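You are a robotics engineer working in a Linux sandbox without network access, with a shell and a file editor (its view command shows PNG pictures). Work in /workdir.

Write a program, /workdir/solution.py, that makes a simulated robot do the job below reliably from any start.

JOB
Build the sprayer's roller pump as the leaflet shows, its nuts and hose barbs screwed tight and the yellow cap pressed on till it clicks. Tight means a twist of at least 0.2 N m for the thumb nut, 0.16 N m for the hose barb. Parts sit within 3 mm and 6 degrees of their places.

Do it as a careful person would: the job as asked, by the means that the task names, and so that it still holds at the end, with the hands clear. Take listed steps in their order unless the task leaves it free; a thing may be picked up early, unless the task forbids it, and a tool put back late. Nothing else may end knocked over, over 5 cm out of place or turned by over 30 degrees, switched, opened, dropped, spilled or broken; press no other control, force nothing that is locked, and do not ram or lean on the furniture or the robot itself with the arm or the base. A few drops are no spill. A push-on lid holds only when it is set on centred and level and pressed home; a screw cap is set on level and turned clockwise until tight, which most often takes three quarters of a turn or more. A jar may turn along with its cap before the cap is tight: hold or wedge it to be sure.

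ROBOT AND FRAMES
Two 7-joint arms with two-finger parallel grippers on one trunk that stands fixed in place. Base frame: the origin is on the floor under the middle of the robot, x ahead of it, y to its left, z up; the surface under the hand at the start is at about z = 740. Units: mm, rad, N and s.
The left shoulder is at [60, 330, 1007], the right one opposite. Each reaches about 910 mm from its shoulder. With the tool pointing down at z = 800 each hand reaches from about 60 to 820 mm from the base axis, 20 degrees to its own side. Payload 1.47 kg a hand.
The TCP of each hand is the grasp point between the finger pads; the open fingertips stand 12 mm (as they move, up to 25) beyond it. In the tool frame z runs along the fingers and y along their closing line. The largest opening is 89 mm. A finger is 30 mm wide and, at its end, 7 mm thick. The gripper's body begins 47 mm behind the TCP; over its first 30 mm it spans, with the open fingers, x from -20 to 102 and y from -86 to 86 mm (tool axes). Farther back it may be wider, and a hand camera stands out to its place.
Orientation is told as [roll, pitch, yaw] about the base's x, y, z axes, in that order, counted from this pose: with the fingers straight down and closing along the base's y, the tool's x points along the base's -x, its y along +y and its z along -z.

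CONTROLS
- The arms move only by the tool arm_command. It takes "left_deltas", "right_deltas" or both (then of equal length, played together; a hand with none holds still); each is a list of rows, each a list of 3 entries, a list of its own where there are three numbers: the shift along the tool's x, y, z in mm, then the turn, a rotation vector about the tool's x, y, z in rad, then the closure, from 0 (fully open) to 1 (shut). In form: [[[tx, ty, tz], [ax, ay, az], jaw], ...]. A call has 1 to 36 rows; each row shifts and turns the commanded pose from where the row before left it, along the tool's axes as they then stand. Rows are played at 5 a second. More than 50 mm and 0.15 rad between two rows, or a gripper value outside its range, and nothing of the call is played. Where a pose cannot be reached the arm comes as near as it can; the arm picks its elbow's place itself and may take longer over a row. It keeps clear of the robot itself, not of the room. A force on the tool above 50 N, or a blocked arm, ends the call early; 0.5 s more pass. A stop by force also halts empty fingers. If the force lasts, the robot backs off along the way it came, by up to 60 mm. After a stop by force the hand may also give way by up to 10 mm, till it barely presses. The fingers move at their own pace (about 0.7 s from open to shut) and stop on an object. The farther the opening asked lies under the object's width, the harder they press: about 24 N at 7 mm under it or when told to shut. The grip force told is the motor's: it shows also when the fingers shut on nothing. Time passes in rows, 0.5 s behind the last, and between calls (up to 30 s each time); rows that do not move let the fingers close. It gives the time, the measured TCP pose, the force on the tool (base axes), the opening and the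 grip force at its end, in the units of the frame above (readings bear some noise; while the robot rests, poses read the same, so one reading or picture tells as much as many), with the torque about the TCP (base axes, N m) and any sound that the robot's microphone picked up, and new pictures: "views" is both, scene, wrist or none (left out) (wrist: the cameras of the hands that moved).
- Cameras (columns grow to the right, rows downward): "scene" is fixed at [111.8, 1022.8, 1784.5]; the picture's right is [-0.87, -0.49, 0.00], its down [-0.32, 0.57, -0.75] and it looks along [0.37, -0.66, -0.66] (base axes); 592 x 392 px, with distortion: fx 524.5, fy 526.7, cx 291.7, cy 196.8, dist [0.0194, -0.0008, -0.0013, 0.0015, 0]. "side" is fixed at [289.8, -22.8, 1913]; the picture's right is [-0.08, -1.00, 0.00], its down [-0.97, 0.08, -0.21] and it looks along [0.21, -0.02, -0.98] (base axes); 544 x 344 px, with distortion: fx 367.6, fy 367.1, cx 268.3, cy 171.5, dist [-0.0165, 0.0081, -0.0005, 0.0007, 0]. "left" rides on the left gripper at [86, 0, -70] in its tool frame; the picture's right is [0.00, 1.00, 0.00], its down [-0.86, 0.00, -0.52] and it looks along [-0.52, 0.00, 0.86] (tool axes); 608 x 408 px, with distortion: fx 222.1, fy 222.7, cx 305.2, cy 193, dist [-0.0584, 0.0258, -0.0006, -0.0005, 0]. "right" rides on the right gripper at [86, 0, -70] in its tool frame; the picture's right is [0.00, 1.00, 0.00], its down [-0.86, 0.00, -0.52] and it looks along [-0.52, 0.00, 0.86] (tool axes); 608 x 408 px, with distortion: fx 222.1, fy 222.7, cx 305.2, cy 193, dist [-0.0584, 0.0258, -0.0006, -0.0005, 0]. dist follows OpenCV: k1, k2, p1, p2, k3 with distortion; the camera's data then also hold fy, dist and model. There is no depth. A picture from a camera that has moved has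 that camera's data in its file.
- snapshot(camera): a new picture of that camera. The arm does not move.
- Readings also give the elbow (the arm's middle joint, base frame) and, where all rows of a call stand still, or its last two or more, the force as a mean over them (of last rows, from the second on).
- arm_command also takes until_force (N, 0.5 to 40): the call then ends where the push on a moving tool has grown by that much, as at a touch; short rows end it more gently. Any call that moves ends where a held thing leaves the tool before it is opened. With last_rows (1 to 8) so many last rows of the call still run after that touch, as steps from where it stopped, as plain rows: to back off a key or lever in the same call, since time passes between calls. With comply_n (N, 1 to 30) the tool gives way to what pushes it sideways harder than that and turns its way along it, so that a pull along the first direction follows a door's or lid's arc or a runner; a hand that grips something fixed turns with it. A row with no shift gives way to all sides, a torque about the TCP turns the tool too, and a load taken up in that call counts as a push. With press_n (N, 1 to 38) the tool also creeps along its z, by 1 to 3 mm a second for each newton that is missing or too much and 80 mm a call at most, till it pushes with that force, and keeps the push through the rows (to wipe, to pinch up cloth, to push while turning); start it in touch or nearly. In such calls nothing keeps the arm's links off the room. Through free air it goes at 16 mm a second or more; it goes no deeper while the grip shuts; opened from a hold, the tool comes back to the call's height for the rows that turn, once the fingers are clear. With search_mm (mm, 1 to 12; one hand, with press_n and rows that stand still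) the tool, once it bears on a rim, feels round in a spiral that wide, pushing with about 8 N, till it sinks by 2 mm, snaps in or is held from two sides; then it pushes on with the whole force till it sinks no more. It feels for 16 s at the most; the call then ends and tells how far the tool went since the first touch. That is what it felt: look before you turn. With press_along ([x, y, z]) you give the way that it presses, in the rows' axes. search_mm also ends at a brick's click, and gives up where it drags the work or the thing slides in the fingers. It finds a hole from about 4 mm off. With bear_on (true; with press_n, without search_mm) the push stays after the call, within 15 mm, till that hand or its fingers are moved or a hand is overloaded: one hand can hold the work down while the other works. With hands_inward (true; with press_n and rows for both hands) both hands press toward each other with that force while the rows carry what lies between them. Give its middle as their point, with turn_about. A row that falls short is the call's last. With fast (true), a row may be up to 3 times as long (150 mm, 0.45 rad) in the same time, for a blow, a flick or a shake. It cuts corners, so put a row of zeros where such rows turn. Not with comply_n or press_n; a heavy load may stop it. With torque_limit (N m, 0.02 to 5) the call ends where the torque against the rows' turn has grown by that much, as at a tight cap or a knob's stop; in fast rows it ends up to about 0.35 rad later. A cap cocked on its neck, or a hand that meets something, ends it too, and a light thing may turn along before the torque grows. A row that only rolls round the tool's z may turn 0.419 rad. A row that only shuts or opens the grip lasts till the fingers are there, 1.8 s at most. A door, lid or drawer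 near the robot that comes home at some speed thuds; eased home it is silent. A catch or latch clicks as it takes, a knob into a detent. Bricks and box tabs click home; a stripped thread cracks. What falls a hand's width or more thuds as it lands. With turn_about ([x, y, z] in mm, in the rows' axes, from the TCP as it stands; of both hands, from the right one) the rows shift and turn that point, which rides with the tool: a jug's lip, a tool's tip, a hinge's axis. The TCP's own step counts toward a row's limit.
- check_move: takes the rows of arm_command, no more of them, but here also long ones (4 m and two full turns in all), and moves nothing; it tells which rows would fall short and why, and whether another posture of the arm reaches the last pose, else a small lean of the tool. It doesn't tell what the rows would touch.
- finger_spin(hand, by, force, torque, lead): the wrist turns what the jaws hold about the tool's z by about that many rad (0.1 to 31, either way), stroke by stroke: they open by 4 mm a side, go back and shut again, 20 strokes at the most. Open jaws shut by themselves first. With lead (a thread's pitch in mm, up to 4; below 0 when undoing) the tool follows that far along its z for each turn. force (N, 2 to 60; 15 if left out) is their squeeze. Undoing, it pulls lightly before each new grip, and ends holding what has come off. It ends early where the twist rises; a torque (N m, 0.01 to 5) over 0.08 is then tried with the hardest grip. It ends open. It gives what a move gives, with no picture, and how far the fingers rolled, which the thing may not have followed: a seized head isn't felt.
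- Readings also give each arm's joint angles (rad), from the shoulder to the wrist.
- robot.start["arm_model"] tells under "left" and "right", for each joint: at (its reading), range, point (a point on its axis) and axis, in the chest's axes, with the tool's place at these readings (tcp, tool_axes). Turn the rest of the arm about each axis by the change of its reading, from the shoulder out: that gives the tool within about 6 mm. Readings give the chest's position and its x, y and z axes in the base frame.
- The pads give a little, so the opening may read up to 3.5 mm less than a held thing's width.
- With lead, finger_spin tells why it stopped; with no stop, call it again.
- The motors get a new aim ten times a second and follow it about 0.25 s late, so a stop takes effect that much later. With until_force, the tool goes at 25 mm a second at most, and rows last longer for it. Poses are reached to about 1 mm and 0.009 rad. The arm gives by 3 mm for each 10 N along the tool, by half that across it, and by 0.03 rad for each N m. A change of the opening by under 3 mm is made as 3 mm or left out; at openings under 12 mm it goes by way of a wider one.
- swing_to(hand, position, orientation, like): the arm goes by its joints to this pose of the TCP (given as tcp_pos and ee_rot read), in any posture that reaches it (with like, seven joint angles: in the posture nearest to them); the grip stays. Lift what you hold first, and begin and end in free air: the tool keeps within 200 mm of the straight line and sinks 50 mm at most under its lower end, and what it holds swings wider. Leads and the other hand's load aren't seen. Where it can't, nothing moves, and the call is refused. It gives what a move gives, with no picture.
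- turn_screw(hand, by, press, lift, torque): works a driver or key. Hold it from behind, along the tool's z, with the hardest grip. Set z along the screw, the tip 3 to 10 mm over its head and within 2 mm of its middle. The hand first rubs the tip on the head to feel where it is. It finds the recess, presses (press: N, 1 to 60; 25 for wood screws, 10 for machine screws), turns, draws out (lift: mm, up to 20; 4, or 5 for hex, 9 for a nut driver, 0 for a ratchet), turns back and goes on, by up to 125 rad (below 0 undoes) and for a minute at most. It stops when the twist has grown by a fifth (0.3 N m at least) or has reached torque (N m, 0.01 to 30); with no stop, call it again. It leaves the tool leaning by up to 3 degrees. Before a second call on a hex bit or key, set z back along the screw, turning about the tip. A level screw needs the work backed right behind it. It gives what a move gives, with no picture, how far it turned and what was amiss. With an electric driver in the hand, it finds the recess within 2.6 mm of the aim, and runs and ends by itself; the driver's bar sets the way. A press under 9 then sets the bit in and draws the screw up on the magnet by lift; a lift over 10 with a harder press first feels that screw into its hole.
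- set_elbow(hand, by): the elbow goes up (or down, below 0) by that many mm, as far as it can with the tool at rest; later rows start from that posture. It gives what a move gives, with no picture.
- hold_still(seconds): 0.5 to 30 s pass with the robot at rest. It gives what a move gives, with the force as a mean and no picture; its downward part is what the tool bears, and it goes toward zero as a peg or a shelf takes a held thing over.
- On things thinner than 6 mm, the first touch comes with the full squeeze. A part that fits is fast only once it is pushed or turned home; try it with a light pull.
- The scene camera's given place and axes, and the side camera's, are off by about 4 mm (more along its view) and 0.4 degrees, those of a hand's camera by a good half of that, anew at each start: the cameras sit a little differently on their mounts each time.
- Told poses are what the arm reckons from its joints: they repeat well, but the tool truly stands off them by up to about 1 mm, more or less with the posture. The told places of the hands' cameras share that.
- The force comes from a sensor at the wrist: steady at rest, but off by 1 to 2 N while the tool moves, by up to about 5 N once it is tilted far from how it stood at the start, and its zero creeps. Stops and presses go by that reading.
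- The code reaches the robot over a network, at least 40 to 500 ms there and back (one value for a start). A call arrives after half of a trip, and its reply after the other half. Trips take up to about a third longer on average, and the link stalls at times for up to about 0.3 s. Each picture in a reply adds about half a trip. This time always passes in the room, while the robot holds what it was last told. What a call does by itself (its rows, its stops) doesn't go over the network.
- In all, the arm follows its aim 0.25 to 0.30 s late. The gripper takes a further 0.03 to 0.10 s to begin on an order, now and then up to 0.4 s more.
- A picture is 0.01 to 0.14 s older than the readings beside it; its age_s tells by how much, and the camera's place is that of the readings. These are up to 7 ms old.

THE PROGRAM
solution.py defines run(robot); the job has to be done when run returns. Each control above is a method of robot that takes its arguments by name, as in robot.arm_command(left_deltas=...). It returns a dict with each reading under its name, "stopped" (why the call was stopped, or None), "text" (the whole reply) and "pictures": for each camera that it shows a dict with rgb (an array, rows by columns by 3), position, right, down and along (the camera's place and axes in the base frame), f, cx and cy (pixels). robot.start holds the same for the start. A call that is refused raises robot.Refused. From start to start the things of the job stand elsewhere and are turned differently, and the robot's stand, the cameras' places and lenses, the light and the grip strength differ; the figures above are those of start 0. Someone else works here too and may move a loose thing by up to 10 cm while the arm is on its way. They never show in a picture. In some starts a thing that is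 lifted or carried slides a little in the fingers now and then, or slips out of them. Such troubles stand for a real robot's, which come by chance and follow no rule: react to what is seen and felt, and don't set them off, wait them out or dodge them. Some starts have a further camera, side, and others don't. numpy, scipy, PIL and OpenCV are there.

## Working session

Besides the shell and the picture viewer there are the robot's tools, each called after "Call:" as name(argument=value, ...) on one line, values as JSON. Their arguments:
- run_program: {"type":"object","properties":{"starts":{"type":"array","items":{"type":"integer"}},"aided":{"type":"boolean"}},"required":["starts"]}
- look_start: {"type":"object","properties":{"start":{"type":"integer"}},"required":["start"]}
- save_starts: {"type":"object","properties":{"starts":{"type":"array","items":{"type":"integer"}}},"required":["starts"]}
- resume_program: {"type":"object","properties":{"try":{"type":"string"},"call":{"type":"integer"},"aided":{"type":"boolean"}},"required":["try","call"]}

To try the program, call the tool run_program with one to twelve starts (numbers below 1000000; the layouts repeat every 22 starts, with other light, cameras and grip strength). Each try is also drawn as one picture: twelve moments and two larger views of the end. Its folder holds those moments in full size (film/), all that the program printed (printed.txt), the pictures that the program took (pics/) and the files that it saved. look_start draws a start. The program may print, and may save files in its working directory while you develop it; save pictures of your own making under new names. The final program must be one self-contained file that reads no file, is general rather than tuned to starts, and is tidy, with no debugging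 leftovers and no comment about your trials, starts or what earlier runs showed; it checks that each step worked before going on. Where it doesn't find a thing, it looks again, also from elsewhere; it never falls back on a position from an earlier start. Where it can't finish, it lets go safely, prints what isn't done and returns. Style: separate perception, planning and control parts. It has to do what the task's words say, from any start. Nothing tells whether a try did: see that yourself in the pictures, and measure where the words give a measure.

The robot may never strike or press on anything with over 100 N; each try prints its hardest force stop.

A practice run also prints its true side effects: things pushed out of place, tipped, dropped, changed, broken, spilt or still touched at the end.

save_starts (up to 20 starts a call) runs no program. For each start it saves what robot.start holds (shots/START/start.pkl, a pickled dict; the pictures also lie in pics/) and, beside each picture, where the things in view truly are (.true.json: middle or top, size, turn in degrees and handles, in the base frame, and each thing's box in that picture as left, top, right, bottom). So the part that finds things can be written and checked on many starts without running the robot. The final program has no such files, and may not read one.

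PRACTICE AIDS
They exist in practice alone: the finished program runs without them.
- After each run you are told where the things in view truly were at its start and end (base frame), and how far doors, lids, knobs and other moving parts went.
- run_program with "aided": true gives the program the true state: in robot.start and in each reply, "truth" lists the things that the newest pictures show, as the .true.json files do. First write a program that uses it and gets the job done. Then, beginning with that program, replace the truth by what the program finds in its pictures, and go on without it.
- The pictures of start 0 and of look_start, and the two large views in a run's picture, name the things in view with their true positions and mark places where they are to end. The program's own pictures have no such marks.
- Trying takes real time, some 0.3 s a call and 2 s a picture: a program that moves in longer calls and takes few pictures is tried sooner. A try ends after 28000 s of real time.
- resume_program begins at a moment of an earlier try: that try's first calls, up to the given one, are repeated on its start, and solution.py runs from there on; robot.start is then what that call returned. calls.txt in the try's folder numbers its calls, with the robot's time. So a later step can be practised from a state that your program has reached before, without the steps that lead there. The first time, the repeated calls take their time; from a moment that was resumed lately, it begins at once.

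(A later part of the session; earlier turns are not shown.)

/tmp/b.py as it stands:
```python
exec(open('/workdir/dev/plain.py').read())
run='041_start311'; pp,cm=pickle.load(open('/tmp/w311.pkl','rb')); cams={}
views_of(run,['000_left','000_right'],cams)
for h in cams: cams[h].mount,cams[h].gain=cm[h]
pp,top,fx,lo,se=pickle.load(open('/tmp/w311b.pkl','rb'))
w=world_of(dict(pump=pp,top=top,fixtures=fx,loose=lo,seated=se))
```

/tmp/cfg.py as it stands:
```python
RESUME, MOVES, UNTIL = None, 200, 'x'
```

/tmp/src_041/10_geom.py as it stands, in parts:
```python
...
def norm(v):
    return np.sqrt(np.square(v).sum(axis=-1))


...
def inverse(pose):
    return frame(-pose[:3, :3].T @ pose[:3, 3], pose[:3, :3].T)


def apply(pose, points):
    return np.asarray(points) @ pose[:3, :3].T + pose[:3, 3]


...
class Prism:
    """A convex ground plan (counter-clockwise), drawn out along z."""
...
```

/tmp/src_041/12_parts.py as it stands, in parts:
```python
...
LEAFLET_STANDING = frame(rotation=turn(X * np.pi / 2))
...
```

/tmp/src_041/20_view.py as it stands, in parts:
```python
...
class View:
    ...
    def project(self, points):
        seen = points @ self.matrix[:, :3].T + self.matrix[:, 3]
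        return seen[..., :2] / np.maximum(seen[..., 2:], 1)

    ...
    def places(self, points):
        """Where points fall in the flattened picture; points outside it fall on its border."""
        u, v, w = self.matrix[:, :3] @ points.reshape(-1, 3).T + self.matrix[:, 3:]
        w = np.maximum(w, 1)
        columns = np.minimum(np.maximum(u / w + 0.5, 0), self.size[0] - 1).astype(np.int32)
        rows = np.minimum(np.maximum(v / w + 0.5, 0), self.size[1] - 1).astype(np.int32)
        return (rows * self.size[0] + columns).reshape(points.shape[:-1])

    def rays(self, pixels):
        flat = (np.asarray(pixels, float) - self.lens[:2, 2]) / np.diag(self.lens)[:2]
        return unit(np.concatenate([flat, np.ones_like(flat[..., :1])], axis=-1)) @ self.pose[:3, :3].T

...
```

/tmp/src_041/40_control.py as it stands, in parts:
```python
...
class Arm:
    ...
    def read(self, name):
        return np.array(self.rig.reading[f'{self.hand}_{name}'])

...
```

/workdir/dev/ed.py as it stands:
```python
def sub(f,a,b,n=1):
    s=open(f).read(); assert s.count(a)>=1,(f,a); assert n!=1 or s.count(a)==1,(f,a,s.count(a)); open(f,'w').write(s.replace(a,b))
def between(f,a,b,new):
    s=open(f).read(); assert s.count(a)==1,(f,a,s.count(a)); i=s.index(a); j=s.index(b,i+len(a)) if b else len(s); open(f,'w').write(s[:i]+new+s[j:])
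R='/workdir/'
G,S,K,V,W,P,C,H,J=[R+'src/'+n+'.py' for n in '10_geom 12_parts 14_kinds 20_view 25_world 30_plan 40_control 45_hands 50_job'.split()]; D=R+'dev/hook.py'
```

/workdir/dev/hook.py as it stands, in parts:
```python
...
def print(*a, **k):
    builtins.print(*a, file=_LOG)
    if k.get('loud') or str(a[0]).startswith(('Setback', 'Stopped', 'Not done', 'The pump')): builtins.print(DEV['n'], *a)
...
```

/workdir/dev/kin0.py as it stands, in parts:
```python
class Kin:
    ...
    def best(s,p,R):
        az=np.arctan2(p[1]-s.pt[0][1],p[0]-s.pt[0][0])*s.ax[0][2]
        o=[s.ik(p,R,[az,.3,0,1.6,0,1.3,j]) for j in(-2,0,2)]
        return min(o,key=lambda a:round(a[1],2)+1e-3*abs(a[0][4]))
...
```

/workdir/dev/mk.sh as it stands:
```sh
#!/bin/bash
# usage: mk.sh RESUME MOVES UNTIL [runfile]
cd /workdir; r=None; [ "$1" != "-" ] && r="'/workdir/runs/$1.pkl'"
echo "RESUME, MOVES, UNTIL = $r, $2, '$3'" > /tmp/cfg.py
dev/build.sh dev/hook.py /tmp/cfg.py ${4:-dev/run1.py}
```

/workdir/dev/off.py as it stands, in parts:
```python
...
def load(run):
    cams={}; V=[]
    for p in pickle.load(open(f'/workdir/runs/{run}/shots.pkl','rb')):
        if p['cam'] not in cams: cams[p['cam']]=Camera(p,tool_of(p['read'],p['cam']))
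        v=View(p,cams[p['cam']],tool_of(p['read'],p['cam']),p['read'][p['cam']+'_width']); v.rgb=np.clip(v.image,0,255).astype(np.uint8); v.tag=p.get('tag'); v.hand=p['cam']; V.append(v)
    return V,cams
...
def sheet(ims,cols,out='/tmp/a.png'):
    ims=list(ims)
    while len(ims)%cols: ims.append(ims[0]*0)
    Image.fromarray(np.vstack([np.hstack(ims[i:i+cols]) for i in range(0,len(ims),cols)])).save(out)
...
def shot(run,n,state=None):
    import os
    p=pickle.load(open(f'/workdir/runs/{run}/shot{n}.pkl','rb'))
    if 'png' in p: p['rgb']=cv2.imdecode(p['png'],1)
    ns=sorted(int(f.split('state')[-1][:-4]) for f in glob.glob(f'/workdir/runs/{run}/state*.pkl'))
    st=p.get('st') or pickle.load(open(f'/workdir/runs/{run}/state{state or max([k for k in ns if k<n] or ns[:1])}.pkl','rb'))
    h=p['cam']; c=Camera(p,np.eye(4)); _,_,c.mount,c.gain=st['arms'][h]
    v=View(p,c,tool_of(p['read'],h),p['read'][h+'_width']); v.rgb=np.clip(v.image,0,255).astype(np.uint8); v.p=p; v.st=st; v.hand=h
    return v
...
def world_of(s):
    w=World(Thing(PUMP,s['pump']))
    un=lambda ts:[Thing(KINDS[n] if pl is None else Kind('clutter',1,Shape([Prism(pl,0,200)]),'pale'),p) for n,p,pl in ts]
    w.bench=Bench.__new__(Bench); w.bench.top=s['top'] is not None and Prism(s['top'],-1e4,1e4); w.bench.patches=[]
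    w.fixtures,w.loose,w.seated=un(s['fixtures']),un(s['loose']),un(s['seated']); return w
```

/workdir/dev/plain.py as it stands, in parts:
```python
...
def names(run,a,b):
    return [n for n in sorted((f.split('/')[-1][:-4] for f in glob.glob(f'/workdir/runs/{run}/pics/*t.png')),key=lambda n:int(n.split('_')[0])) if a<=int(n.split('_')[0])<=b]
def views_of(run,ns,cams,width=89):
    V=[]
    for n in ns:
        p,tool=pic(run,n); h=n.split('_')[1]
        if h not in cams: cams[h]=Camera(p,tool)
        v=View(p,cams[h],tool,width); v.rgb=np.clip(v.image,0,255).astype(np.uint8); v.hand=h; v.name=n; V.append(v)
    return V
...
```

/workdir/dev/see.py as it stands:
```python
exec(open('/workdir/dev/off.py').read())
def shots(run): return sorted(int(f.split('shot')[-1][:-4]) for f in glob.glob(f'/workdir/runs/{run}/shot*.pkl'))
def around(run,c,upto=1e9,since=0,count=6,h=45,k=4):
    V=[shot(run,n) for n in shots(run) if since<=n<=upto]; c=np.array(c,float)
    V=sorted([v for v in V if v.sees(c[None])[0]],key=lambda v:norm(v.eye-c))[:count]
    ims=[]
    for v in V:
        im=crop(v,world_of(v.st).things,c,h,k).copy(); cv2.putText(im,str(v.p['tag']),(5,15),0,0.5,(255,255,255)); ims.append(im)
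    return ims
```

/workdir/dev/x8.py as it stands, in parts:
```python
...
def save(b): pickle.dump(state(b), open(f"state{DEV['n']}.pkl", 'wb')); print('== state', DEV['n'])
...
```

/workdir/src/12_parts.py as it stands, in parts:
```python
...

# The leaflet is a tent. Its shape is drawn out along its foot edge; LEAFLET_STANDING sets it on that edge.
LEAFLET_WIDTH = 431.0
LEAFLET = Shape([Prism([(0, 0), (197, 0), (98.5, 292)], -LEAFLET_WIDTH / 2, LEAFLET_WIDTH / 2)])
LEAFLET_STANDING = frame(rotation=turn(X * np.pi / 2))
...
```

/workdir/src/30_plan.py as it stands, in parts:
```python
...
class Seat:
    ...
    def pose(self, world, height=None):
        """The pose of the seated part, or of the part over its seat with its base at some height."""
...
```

```bash
cd /workdir; grep -h "# plan" runs/042_start*/log.txt | awk '{for(i=1;i<=NF;i++) if($i=="lean" && $(i+1)>40) print}' | cut -c1-130 | grep -c tilt; L=runs/042_start324/log.txt; for n in 797 850 906 962 1031; do echo "--- $n"; awk -v n=$n '/^== state/{buf=""} {buf=buf"\n"$0} $1==n{print buf; exit}' $L | grep -E "plan|# A|^$n |^$((n-1)) |^$((n-2)) " | cut -c1-190; done; grep "TRUE NEW" $L | cut -c1-100
```

```text
32
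--- 797
   # plan left thumb nut(754.9,168.1,751.6 tilt 90) lean 32 face 11 open 40/25 cost 12.0 -> [633.81 298.22 775.56]
   # A 793 thumb nut(755.2,169.2,751.8 tilt 90) 0.87 moved [0.29 0.82 0.04] err [-1.36  0.07 -1.29] tilt 90 yaw -95.0
795 l arm_c 8 {'until_force': 4.0} t1421 [754.6 174.  774.1] F [ 2.8 -0.7  0. ] w 40.3 g 0.1 tw 0.01  
796 l arm_c 1  t1422 [755.5 174.2 778.9] F [ 0.6 -0.3  4.4] w 15.1 g 1.8 tw 0.00  
797 l arm_c 1  t1424 [755.6 174.4 779.1] F [ 2.6 -0.7 -0.2] w 40.0 g 0.1 tw 0.02  
--- 850
   # plan left thumb nut(760.7,166.9,753.0 tilt 91) lean 32 face 10 open 40/25 cost 15.2 -> [624.49 293.73 775.56]
   # A 846 thumb nut(759.5,168.8,753.2 tilt 91) 0.97 moved [-1.25  1.7   0.03] err [-1.05  0.62 -0.06] tilt 90 yaw -94.0
848 l arm_c 8 {'until_force': 4.0} t1513 [758.9 173.8 775.9] F [ 2.6 -0.7  0.3] w 40.0 g 0.0 tw 0.03  
849 l arm_c 1  t1515 [758.3 173.3 777.1] F [ 2.6 -1.6  1.5] w 17.1 g 1.2 tw 0.02 {'stopped': 'stopped in row 1 (left hand): the held thing left the tool'} 
850 l arm_c 1  t1516 [758.1 173.6 775.8] F [ 2.5 -1.   0. ] w 40.3 g 0.0 tw 0.02  
--- 906
   # plan left thumb nut(765.6,166.0,752.5 tilt 90) lean -17 face 149 open 36/25 cost 14.3 -> [654.57 282.37 772.81]
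   # A 902 thumb nut(763.6,165.7,752.4 tilt 90) 0.93 moved [-1.98 -0.32 -0.12] err [-1.91 -0.61 -0.62] tilt 90 yaw -91.0
904 l arm_c 7 {'until_force': 4.0} t1622 [758.9 177.4 772.4] F [ 1.  -1.1  0.4] w 36.0 g 0.1 tw 0.01  
905 l arm_c 1  t1624 [759.2 177.4 773. ] F [ 1.2 -1.1  0. ] w 17.7 g 0.0 tw 0.02  
906 l arm_c 1  t1625 [759.2 177.4 773.1] F [ 1.1 -1.1  0. ] w 36.8 g 0.0 tw 0.02  
--- 962
   # plan left thumb nut(784.7,178.7,747.0 tilt 65) lean 57 face -2 open 41/23 cost 14.2 -> [638.01 300.55 770.84]
   # A 957 thumb nut(785.5,179.1,747.0 tilt 66) 0.47 moved [ 0.23  0.57 -0.02] err [ 2.92  4.25 -1.26] tilt 90 yaw -123.0
960 l arm_c 1  t1728 [767.4 177.4 771.6] F [ 2.8 -0.7  2.1] w 25.5 g 27.8 tw 0.04  
961 l arm_c 5  t1730 [767.4 178.1 801.4] F [ 4.3 -0.6 -0.9] w 25.5 g 26.9 tw 0.03  
962 l arm_c 5  t1731 [766.9 177.8 890. ] F [ 4.2 -0.5 -0.4] w 14.8 g 0.0 tw 0.03 {'stopped': 'stopped in row 5 (left hand): the held thing left the tool'} 
--- 1031
   # plan left thumb nut(400.5,220.5,753.2 tilt 91) lean -25 face -152 open 39/25 cost 7.8 -> [399.83 230.45 765.24]
   # A 1026 thumb nut(399.9,221.6,753.1 tilt 91) 0.94 moved [-0.5   1.    0.01] err [-1.22  0.14 -0.03] tilt 90 yaw -62.0
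1029 l arm_c 1  t1848 [377.6 209.8 771.4] F [-0.7  0.1  0.1] w 25.2 g 22.4 tw 0.01  
1030 l arm_c 5  t1850 [377.9 209.8 801. ] F [-0.5  0.3 -0.4] w 25.2 g 21.9 tw 0.01  
1031 l arm_c 4  t1851 [378.2 209.9 862.3] F [-0.7 -0.1  0.1] w 17.1 g 0.0 tw 0.00 {'stopped': 'stopped in row 4 (left hand): the held thing left the tool', 'heard': 'thud'} 
   # TRUE NEW 61 slotted rotor [600.0, 100.0, 808.0] 0
   # TRUE NEW 84 pump roller [840.0, 509.0, 750.0] 90
   # TRUE NEW 141 pump roller [884.0, -252.0, 750.0] 90
   # TRUE NEW 252 pump roller [601.0, 133.0, 792.0] 0
   # TRUE NEW 276 pump roller [578.0, 124.0, 792.0] 0
   # TRUE NEW 300 pump roller [567.0, 99.0, 792.0] 0
   # TRUE NEW 323 pump roller [576.0, 76.0, 792.0] 0
   # TRUE NEW 349 pump roller [633.0, 99.0, 792.0] 0
   # TRUE NEW 386 pump roller [601.0, 66.0, 792.0] 0
   # TRUE NEW 441 pump roller [624.0, 123.0, 792.0] 0
   # TRUE NEW 496 pump roller [624.0, 76.0, 792.0] 0
   # TRUE NEW 530 end plate [601.0, 100.0, 827.0] 0
   # TRUE NEW 598 thumb nut [641.0, 141.0, 834.0] 0
   # TRUE NEW 663 thumb nut [559.0, 141.0, 834.0] 0
   # TRUE NEW 730 thumb nut [559.0, 59.0, 834.0] 0
   # TRUE NEW 748 thumb nut [768.0, 168.0, 753.0] 90
   # TRUE NEW 855 thumb nut [777.0, 166.0, 753.0] 90
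   # TRUE NEW 1036 thumb nut [255.0, 222.0, 751.0] 180
   # TRUE NEW 1171 thumb nut [641.0, 59.0, 834.0] 0
   # TRUE NEW 1217 pump bearing [601.0, 99.0, 836.0] 0
```

```bash
cd /workdir && cat > /tmp/cap.py <<'EOF'
import glob,re,numpy as np
for d in sorted(glob.glob('/workdir/runs/04[02]_start*')):
    L=open(d+'/log.txt').read().split('\n'); ks=[i for i,l in enumerate(L) if '# touch cap' in l]
    if not ks: continue
    k=ks[0]; ex=float(L[k].split()[-1]); z=lambda l:float(re.search(r't\d+ \[\s*\S+\s+\S+\s+([\d.]+)',l).group(1))
    z0=z(L[k-1]); out=[]
    for l in L[k+1:k+8]:
        m=re.search(r"'press_n': (\d+)",l)
        if m: out.append(f"{m.group(1)}N {ex+z(l)-z0:.1f}"+('*' if 'snap' in l else ''))
    early=[l.split()[0] for l in L[k-12:k] if 'snap' in l]
    print(d[-3:],ex,out,early)
EOF
python /tmp/cap.py
```

```text
146 1.5 ['18N 1.3', '28N 0.2*', '2N 0.5'] []
168 2.5 ['18N 2.2', '28N 1.3*', '2N 1.6'] []
169 1.4 ['18N 1.2', '28N 1.0', '38N 0.1*', '2N 0.6'] []
170 1.5 ['18N 0.6*', '2N 0.7'] []
171 1.5 ['18N 0.2*', '2N 0.6'] []
172 2.6 ['18N 2.4', '28N 1.6*', '2N 1.9'] []
173 1.9 ['18N 1.7', '28N 0.5*', '2N 0.8'] []
174 2.1 ['18N 1.9', '28N 0.7*', '2N 1.0'] []
175 1.5 ['18N 1.3', '28N 0.1*', '2N 0.4'] []
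205 1.1 ['18N 0.9', '28N 0.7', '38N 0.1*', '2N 0.4'] []
206 1.9 ['18N 1.7', '28N 0.5*', '2N 0.9'] []
232 1.7 ['18N 1.5', '28N 0.6*', '2N 0.6'] []
320 1.4 ['18N 1.2', '28N 0.1*', '2N 0.1'] []
321 1.2 ['18N -0.1*', '2N 0.0'] []
322 1.8 ['18N 1.7', '28N 0.7*', '2N 1.1'] []
323 2.1 ['18N 0.9*', '2N 0.7'] []
324 1.0 ['18N 0.8', '28N 0.0*', '2N 0.0'] []
325 2.9 ['18N 2.7', '28N 1.7*', '2N 1.8'] []
```

```bash
cd /workdir; cat > /tmp/a.py <<'EOF'
exec(open('/workdir/dev/plain.py').read())
run='041_start311'; pp,top,fx,lo,se=pickle.load(open('/tmp/w311b.pkl','rb')); w=world_of(dict(pump=pp,top=top,fixtures=fx,loose=lo,seated=se))
_,cm=pickle.load(open('/tmp/w311.pkl','rb')); cams={}; views_of(run,['000_left','000_right'],cams)
for h in cams: cams[h].mount,cams[h].gain=cm[h]
L=w.fixtures[0].pose@inverse(LEAFLET_STANDING)
H,Wd=900,1270; s,t=np.meshgrid(np.linspace(215,-215,Wd),np.linspace(1,0,H))
pts=apply(L,np.stack([-3+98.5*t,s,292*t],-1)); best=np.zeros((H,Wd)); out=np.zeros((H,Wd,3),np.uint8)
for v in views_of(run,names(run,0,250)+names(run,344,520),cams):
    uv=v.project(pts).astype(np.float32); ok=v.clear.take(v.places(pts))&((pts-v.eye)@v.pose[:3,2]>30)&((v.eye-pts)@(L[:3,:3]@[-292,0,98.5])>0)
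    area=abs(np.gradient(uv[...,0],axis=0)*np.gradient(uv[...,1],axis=1)-np.gradient(uv[...,0],axis=1)*np.gradient(uv[...,1],axis=0))*ok
    area*= (cv2.erode(ok.astype(np.uint8),np.ones((25,25)))>0)
    m=area>best*1.15; out[m]=cv2.remap(v.rgb,uv,None,cv2.INTER_CUBIC)[m]; best[m]=area[m]
Image.fromarray(out).save('/tmp/a.png')
EOF
python /tmp/a.py
```

```text
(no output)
```

View /tmp/a.png

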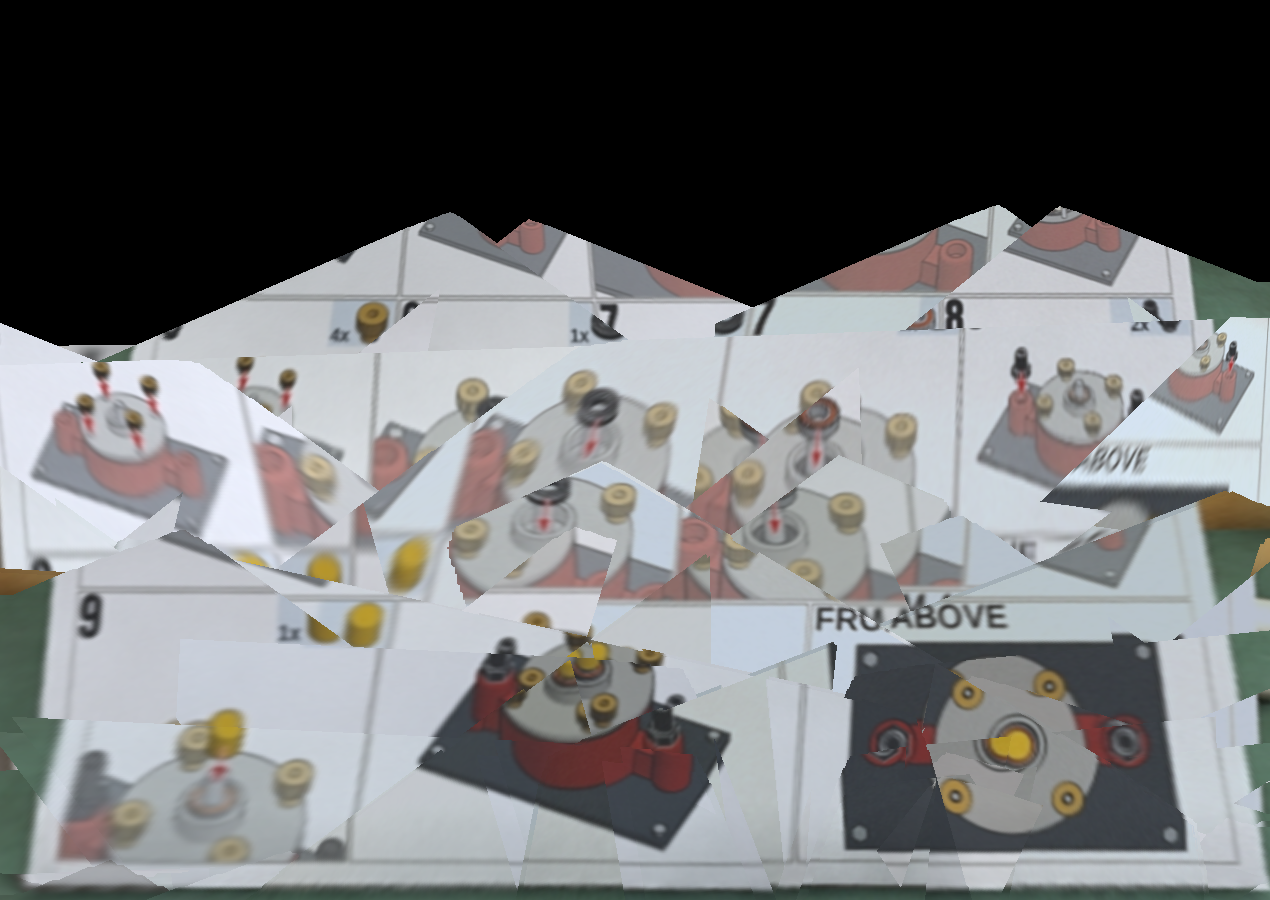

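```bash
cd /workdir && cat /tmp/b.py > /tmp/a.py; cat >> /tmp/a.py <<'EOF'
L=w.fixtures[0].pose@inverse(LEAFLET_STANDING); ims=[]
def show(im,proj):
    im=np.ascontiguousarray(im)
    for y in (-213,213):
        for poly,c in (([(0,0),(98.5,292),(197,0)],(255,0,255)),):
            uv=proj(apply(L,[(x,y,z) for x,z in poly])); cv2.polylines(im,[(uv*2).round().astype(np.int32)],True,c,1,cv2.LINE_AA)
    uv=proj(apply(L,[(98.5,y,292) for y in (-213,213)])); cv2.polylines(im,[(uv*2).round().astype(np.int32)],True,c,1,cv2.LINE_AA)
    return im
for n in ('000_scene','000_side'):
    p=json.load(open(f'runs/{run}/pics/{n}.json')); im=cv2.imread(f'runs/{run}/pics/{n}.png')[...,::-1]; R=np.array([p['right'],p['down'],p['along']])
    def proj(P):
        c=(P-p['position'])@R.T; return c[:,:2]/c[:,2:]*[p['f'],p['fy']]+[p['cx'],p['cy']]
    im=show(cv2.resize(im,None,fx=2,fy=2,interpolation=cv2.INTER_CUBIC),proj); c=(2*proj(apply(L,[[90,0,130]]))[0]).astype(int)
    im=cv2.copyMakeBorder(im,300,300,300,300,0); ims.append(im[c[1]+100:c[1]+500,c[0]+50:c[0]+550])
sheet(ims,2)
EOF
python /tmp/a.py
```

```text
(no output)
```

View /tmp/a.png

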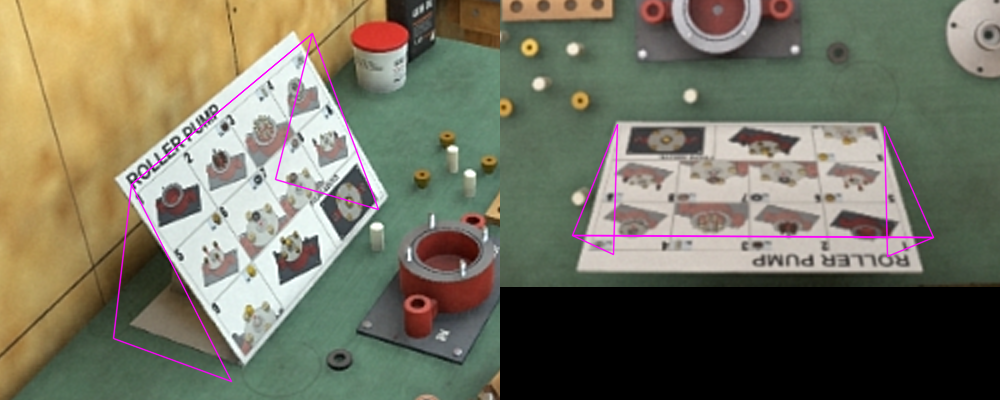

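```bash
cd /workdir && cat /tmp/b.py > /tmp/a.py; cat >> /tmp/a.py <<'EOF'
L=w.fixtures[0].pose@inverse(LEAFLET_STANDING)
p=json.load(open(f'runs/{run}/pics/000_side.json')); R=np.array([p['right'],p['down'],p['along']]); K=np.array([[p['f'],0,p['cx']],[0,p['fy'],p['cy']],[0,0,1]])
def proj(P):
    c=(P-p['position'])@R.T; return c[:,:2]/c[:,2:]*[p['f'],p['fy']]+[p['cx'],p['cy']]
c=(2*proj(apply(L,[[90,0,130]]))[0]).astype(int)
def ray(u,v):
    px=(np.array([u-500+c[0]+50-300,v+c[1]+100-300])+.5)/2-.5; n=cv2.undistortPoints(px[None,None],K,np.array(p['dist'],float))[0,0]; return (np.append(n,1)@R)@L[:3,:3]
e=apply(inverse(L),p['position'])
a,b=ray(618,122),ray(885,126); fa,fb=(e+r*(3-e[2])/r[2] for r in (a,b)); print('foot',fa,fb,norm(fa-fb))
a,b=ray(577,272),ray(923,272)
for z in (200,230,260,292):
    fa,fb=(e+r*(z-e[2])/r[2] for r in (a,b)); print(z,fa,fb,norm(fa-fb))
# side edge in the hand pictures, on the side plane
v=views_of(run,['244_right'],cams,33)[0]
for vv,px in ((v,(180,277)),(v,(122,130)),(v,(66,0)),(v,(88,0))):
    r=vv.rays(np.array(px,float))@L[:3,:3]; e=apply(inverse(L),vv.eye); print(px,e+r*(-212.5-e[1])/r[1])
EOF
python /tmp/a.py; grep -n -i "tent\|leaflet" dev/*.py | cut -c1-160 | head
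```

```text
foot [  -3.57 -211.93    3.  ] [ -0.46 213.76   3.  ] 425.71091675521564
200 [ 167.93 -226.32  200.  ] [164.52 221.54 200.  ] 447.88160273802555
230 [ 159.23 -219.85  230.  ] [155.92 214.42 230.  ] 434.2847113373569
260 [ 150.52 -213.38  260.  ] [147.32 207.3  260.  ] 420.68781993668824
292 [ 141.24 -206.48  292.  ] [138.15 199.7  292.  ] 406.18446910930834
(180, 277) [   2.41 -212.5    10.12]
(122, 130) [  92.12 -212.5   165.33]
(66, 0) [ 104.91 -212.5   188.56]
(88, 0) [ 107.24 -212.5   187.3 ]
dev/hook.py:9:KINDS = {k.name: k for k in PARTS + (PUMP, ROLLER_RACK, ROTOR_BLOCK, TENT)}
dev/maps.py:37:    return ' '.join(map(str,[key[0][1:],key[1],'%.0fs e%.1f'%(dt,np.mean(errs or [0])),{k.name:w.lacking(k) for k in PARTS+(ROLLER_RACK,ROTOR_BLO
dev/off.py:54:KINDS={k.name:k for k in PARTS+(PUMP,ROLLER_RACK,ROTOR_BLOCK,TENT)}
dev/t_world.py:11:    bench=Bench(V[2:],[pump]); lf=bench.leaflet(); known=[pump,lf]; out=[]
dev/t_world.py:17:    if verbose: print('   leaflet',lf.pose[:3,3],'clutter',[(c.corners.min(0)[:2].tolist(),c.corners.max(0)[:2].tolist()) for c in cl])
```

```bash
cd /workdir && cat > /tmp/a.py <<'EOF'
exec(open('/workdir/dev/plain.py').read())
import os
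ims=[]; PLAN=[(0,0),(197,0),(170,262),(128,262)]
for d in sorted(glob.glob('runs/040_start*')+glob.glob('runs/042_start*')):
    if not os.path.exists(d+'/pics/000_side.json'): continue
    ns=sorted(int(f.split('state')[-1][:-4]) for f in glob.glob(d+'/state*.pkl')); w=world_of(pickle.load(open(f'{d}/state{ns[1]}.pkl','rb')))
    L=w.fixtures[0].pose@inverse(LEAFLET_STANDING)
    p=json.load(open(d+'/pics/000_side.json')); im=cv2.imread(d+'/pics/000_side.png')[...,::-1]; R=np.array([p['right'],p['down'],p['along']])
    def proj(P):
        c=(P-p['position'])@R.T; return (c[:,:2]/c[:,2:]*[p['f'],p['fy']]+[p['cx'],p['cy']]+.5)*1.5-.5
    im=cv2.resize(im,None,fx=1.5,fy=1.5,interpolation=cv2.INTER_CUBIC)
    cv2.polylines(im,[proj(apply(L,[(0,-213,0),(152,-213,252),(152,213,252),(0,213,0)])).round().astype(np.int32)],True,(255,0,255),1,cv2.LINE_AA)
    c=proj(apply(L,[[90,0,130]]))[0].astype(int); im=cv2.copyMakeBorder(im,200,200,200,200,0)[c[1]+100:c[1]+300,c[0]+40:c[0]+360].copy(); cv2.putText(im,d[-3:],(3,15),0,.5,(255,255,0)); ims.append(im)
sheet(ims[:12],4)
EOF
python /tmp/a.py
```

```text
(no output)
```

View /tmp/a.png

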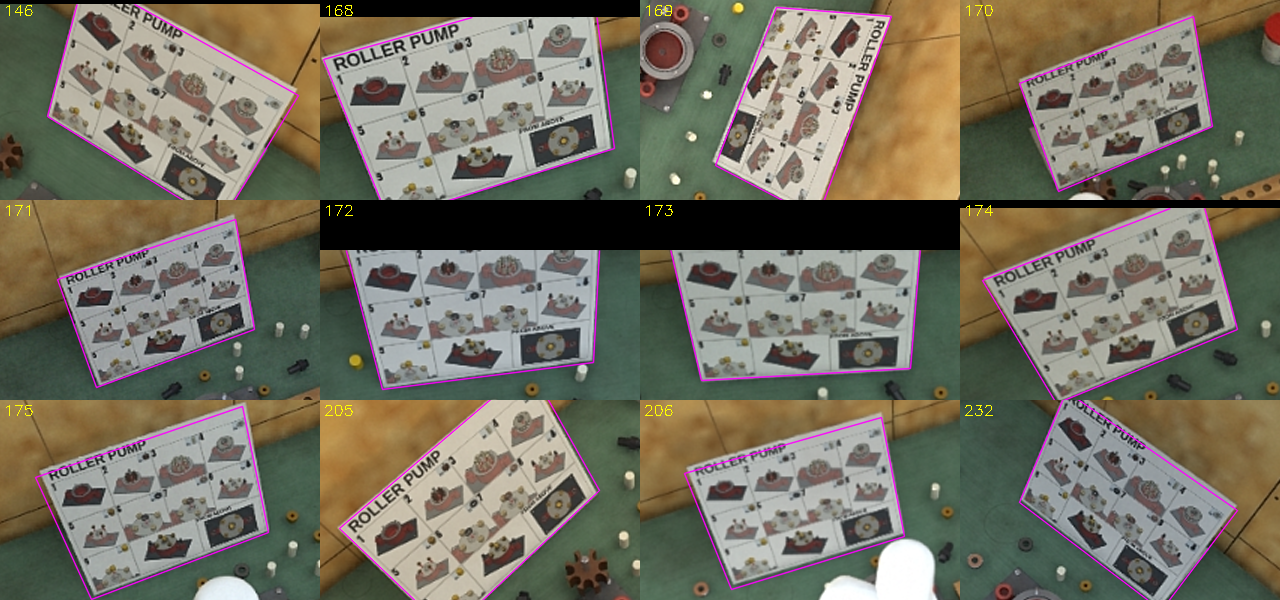

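```bash
cd /workdir && cat > /tmp/e.py <<'EOF'
exec(open('/workdir/dev/ed.py').read())
sub(S,"""# The leaflet is a tent. Its shape is drawn out along its foot edge; LEAFLET_STANDING sets it on that edge.
""","""# The leaflet leans on a stand. A wedge round both is drawn out along its foot edge; LEAFLET_STANDING sets it up.
""")
sub(S,"Prism([(0, 0), (197, 0), (98.5, 292)],","Prism([(-2, 0), (197, 0), (172, 270), (116, 270)],")
EOF
python /tmp/e.py; grep -n "LEAFLET\b" src/*.py; dev/mk.sh - 200 x; awk 'length>120' src/*.py; timeout 550 python dev/maps.py '040*' 2>&1 | cut -c1-220
```

```text
src/12_parts.py:27:LEAFLET = Shape([Prism([(-2, 0), (197, 0), (172, 270), (116, 270)], -LEAFLET_WIDTH / 2, LEAFLET_WIDTH / 2)])
src/14_kinds.py:74:TENT = Kind('leaflet', 1, LEAFLET, 'pale')
2395 solution.py
40_start146 0 26s e1.0    
40_start168 0 23s e0.8    
40_start169 0 22s e1.0   ('unused', ['hose b[0.98](567.6,-107.5,748.0 y-17.5)']) 
40_start169 370 17s e0.9    
40_start170 0 96s e1.0 {'seal': 1}  ('unused', ['seal[0.98](725.1,176.3,740.0)']) ['seal true [725. 176. 744.] 0 got None']
40_start170 605 16s e0.5    
40_start170 723 11s e0.0    
40_start171 0 34s e0.7    
40_start172 0 30s e0.9    
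40_start173 0 26s e1.2    ['thumb nut true [ 441. -226.  751.] 0 got thumb (443.9,-226.7,741.1)']
40_start173 173 17s e1.0    
40_start173 729 10s e0.0    
40_start173 789 10s e0.0    
40_start174 0 25s e0.9    
40_start175 0 25s e0.7    
40_start205 0 29s e0.8    
40_start206 0 36s e0.9    
40_start206 325 31s e1.1  ['bearin[1.10](807.7,577.6,740.2)'] ('unused', ['bearin[0.98](576.9,384.7,764.3)']) 
40_start206 611 16s e0.8    
40_start206 865 8s e0.0    
40_start206 940 9s e0.0    
40_start232 0 30s e0.6    
```

```bash
cd /workdir && grep -h "# map" runs/040_start170/log.txt | sed 's/.*lack/lack/'
```

```text
lack {'seal': 1}
lack {}
lack {}
```

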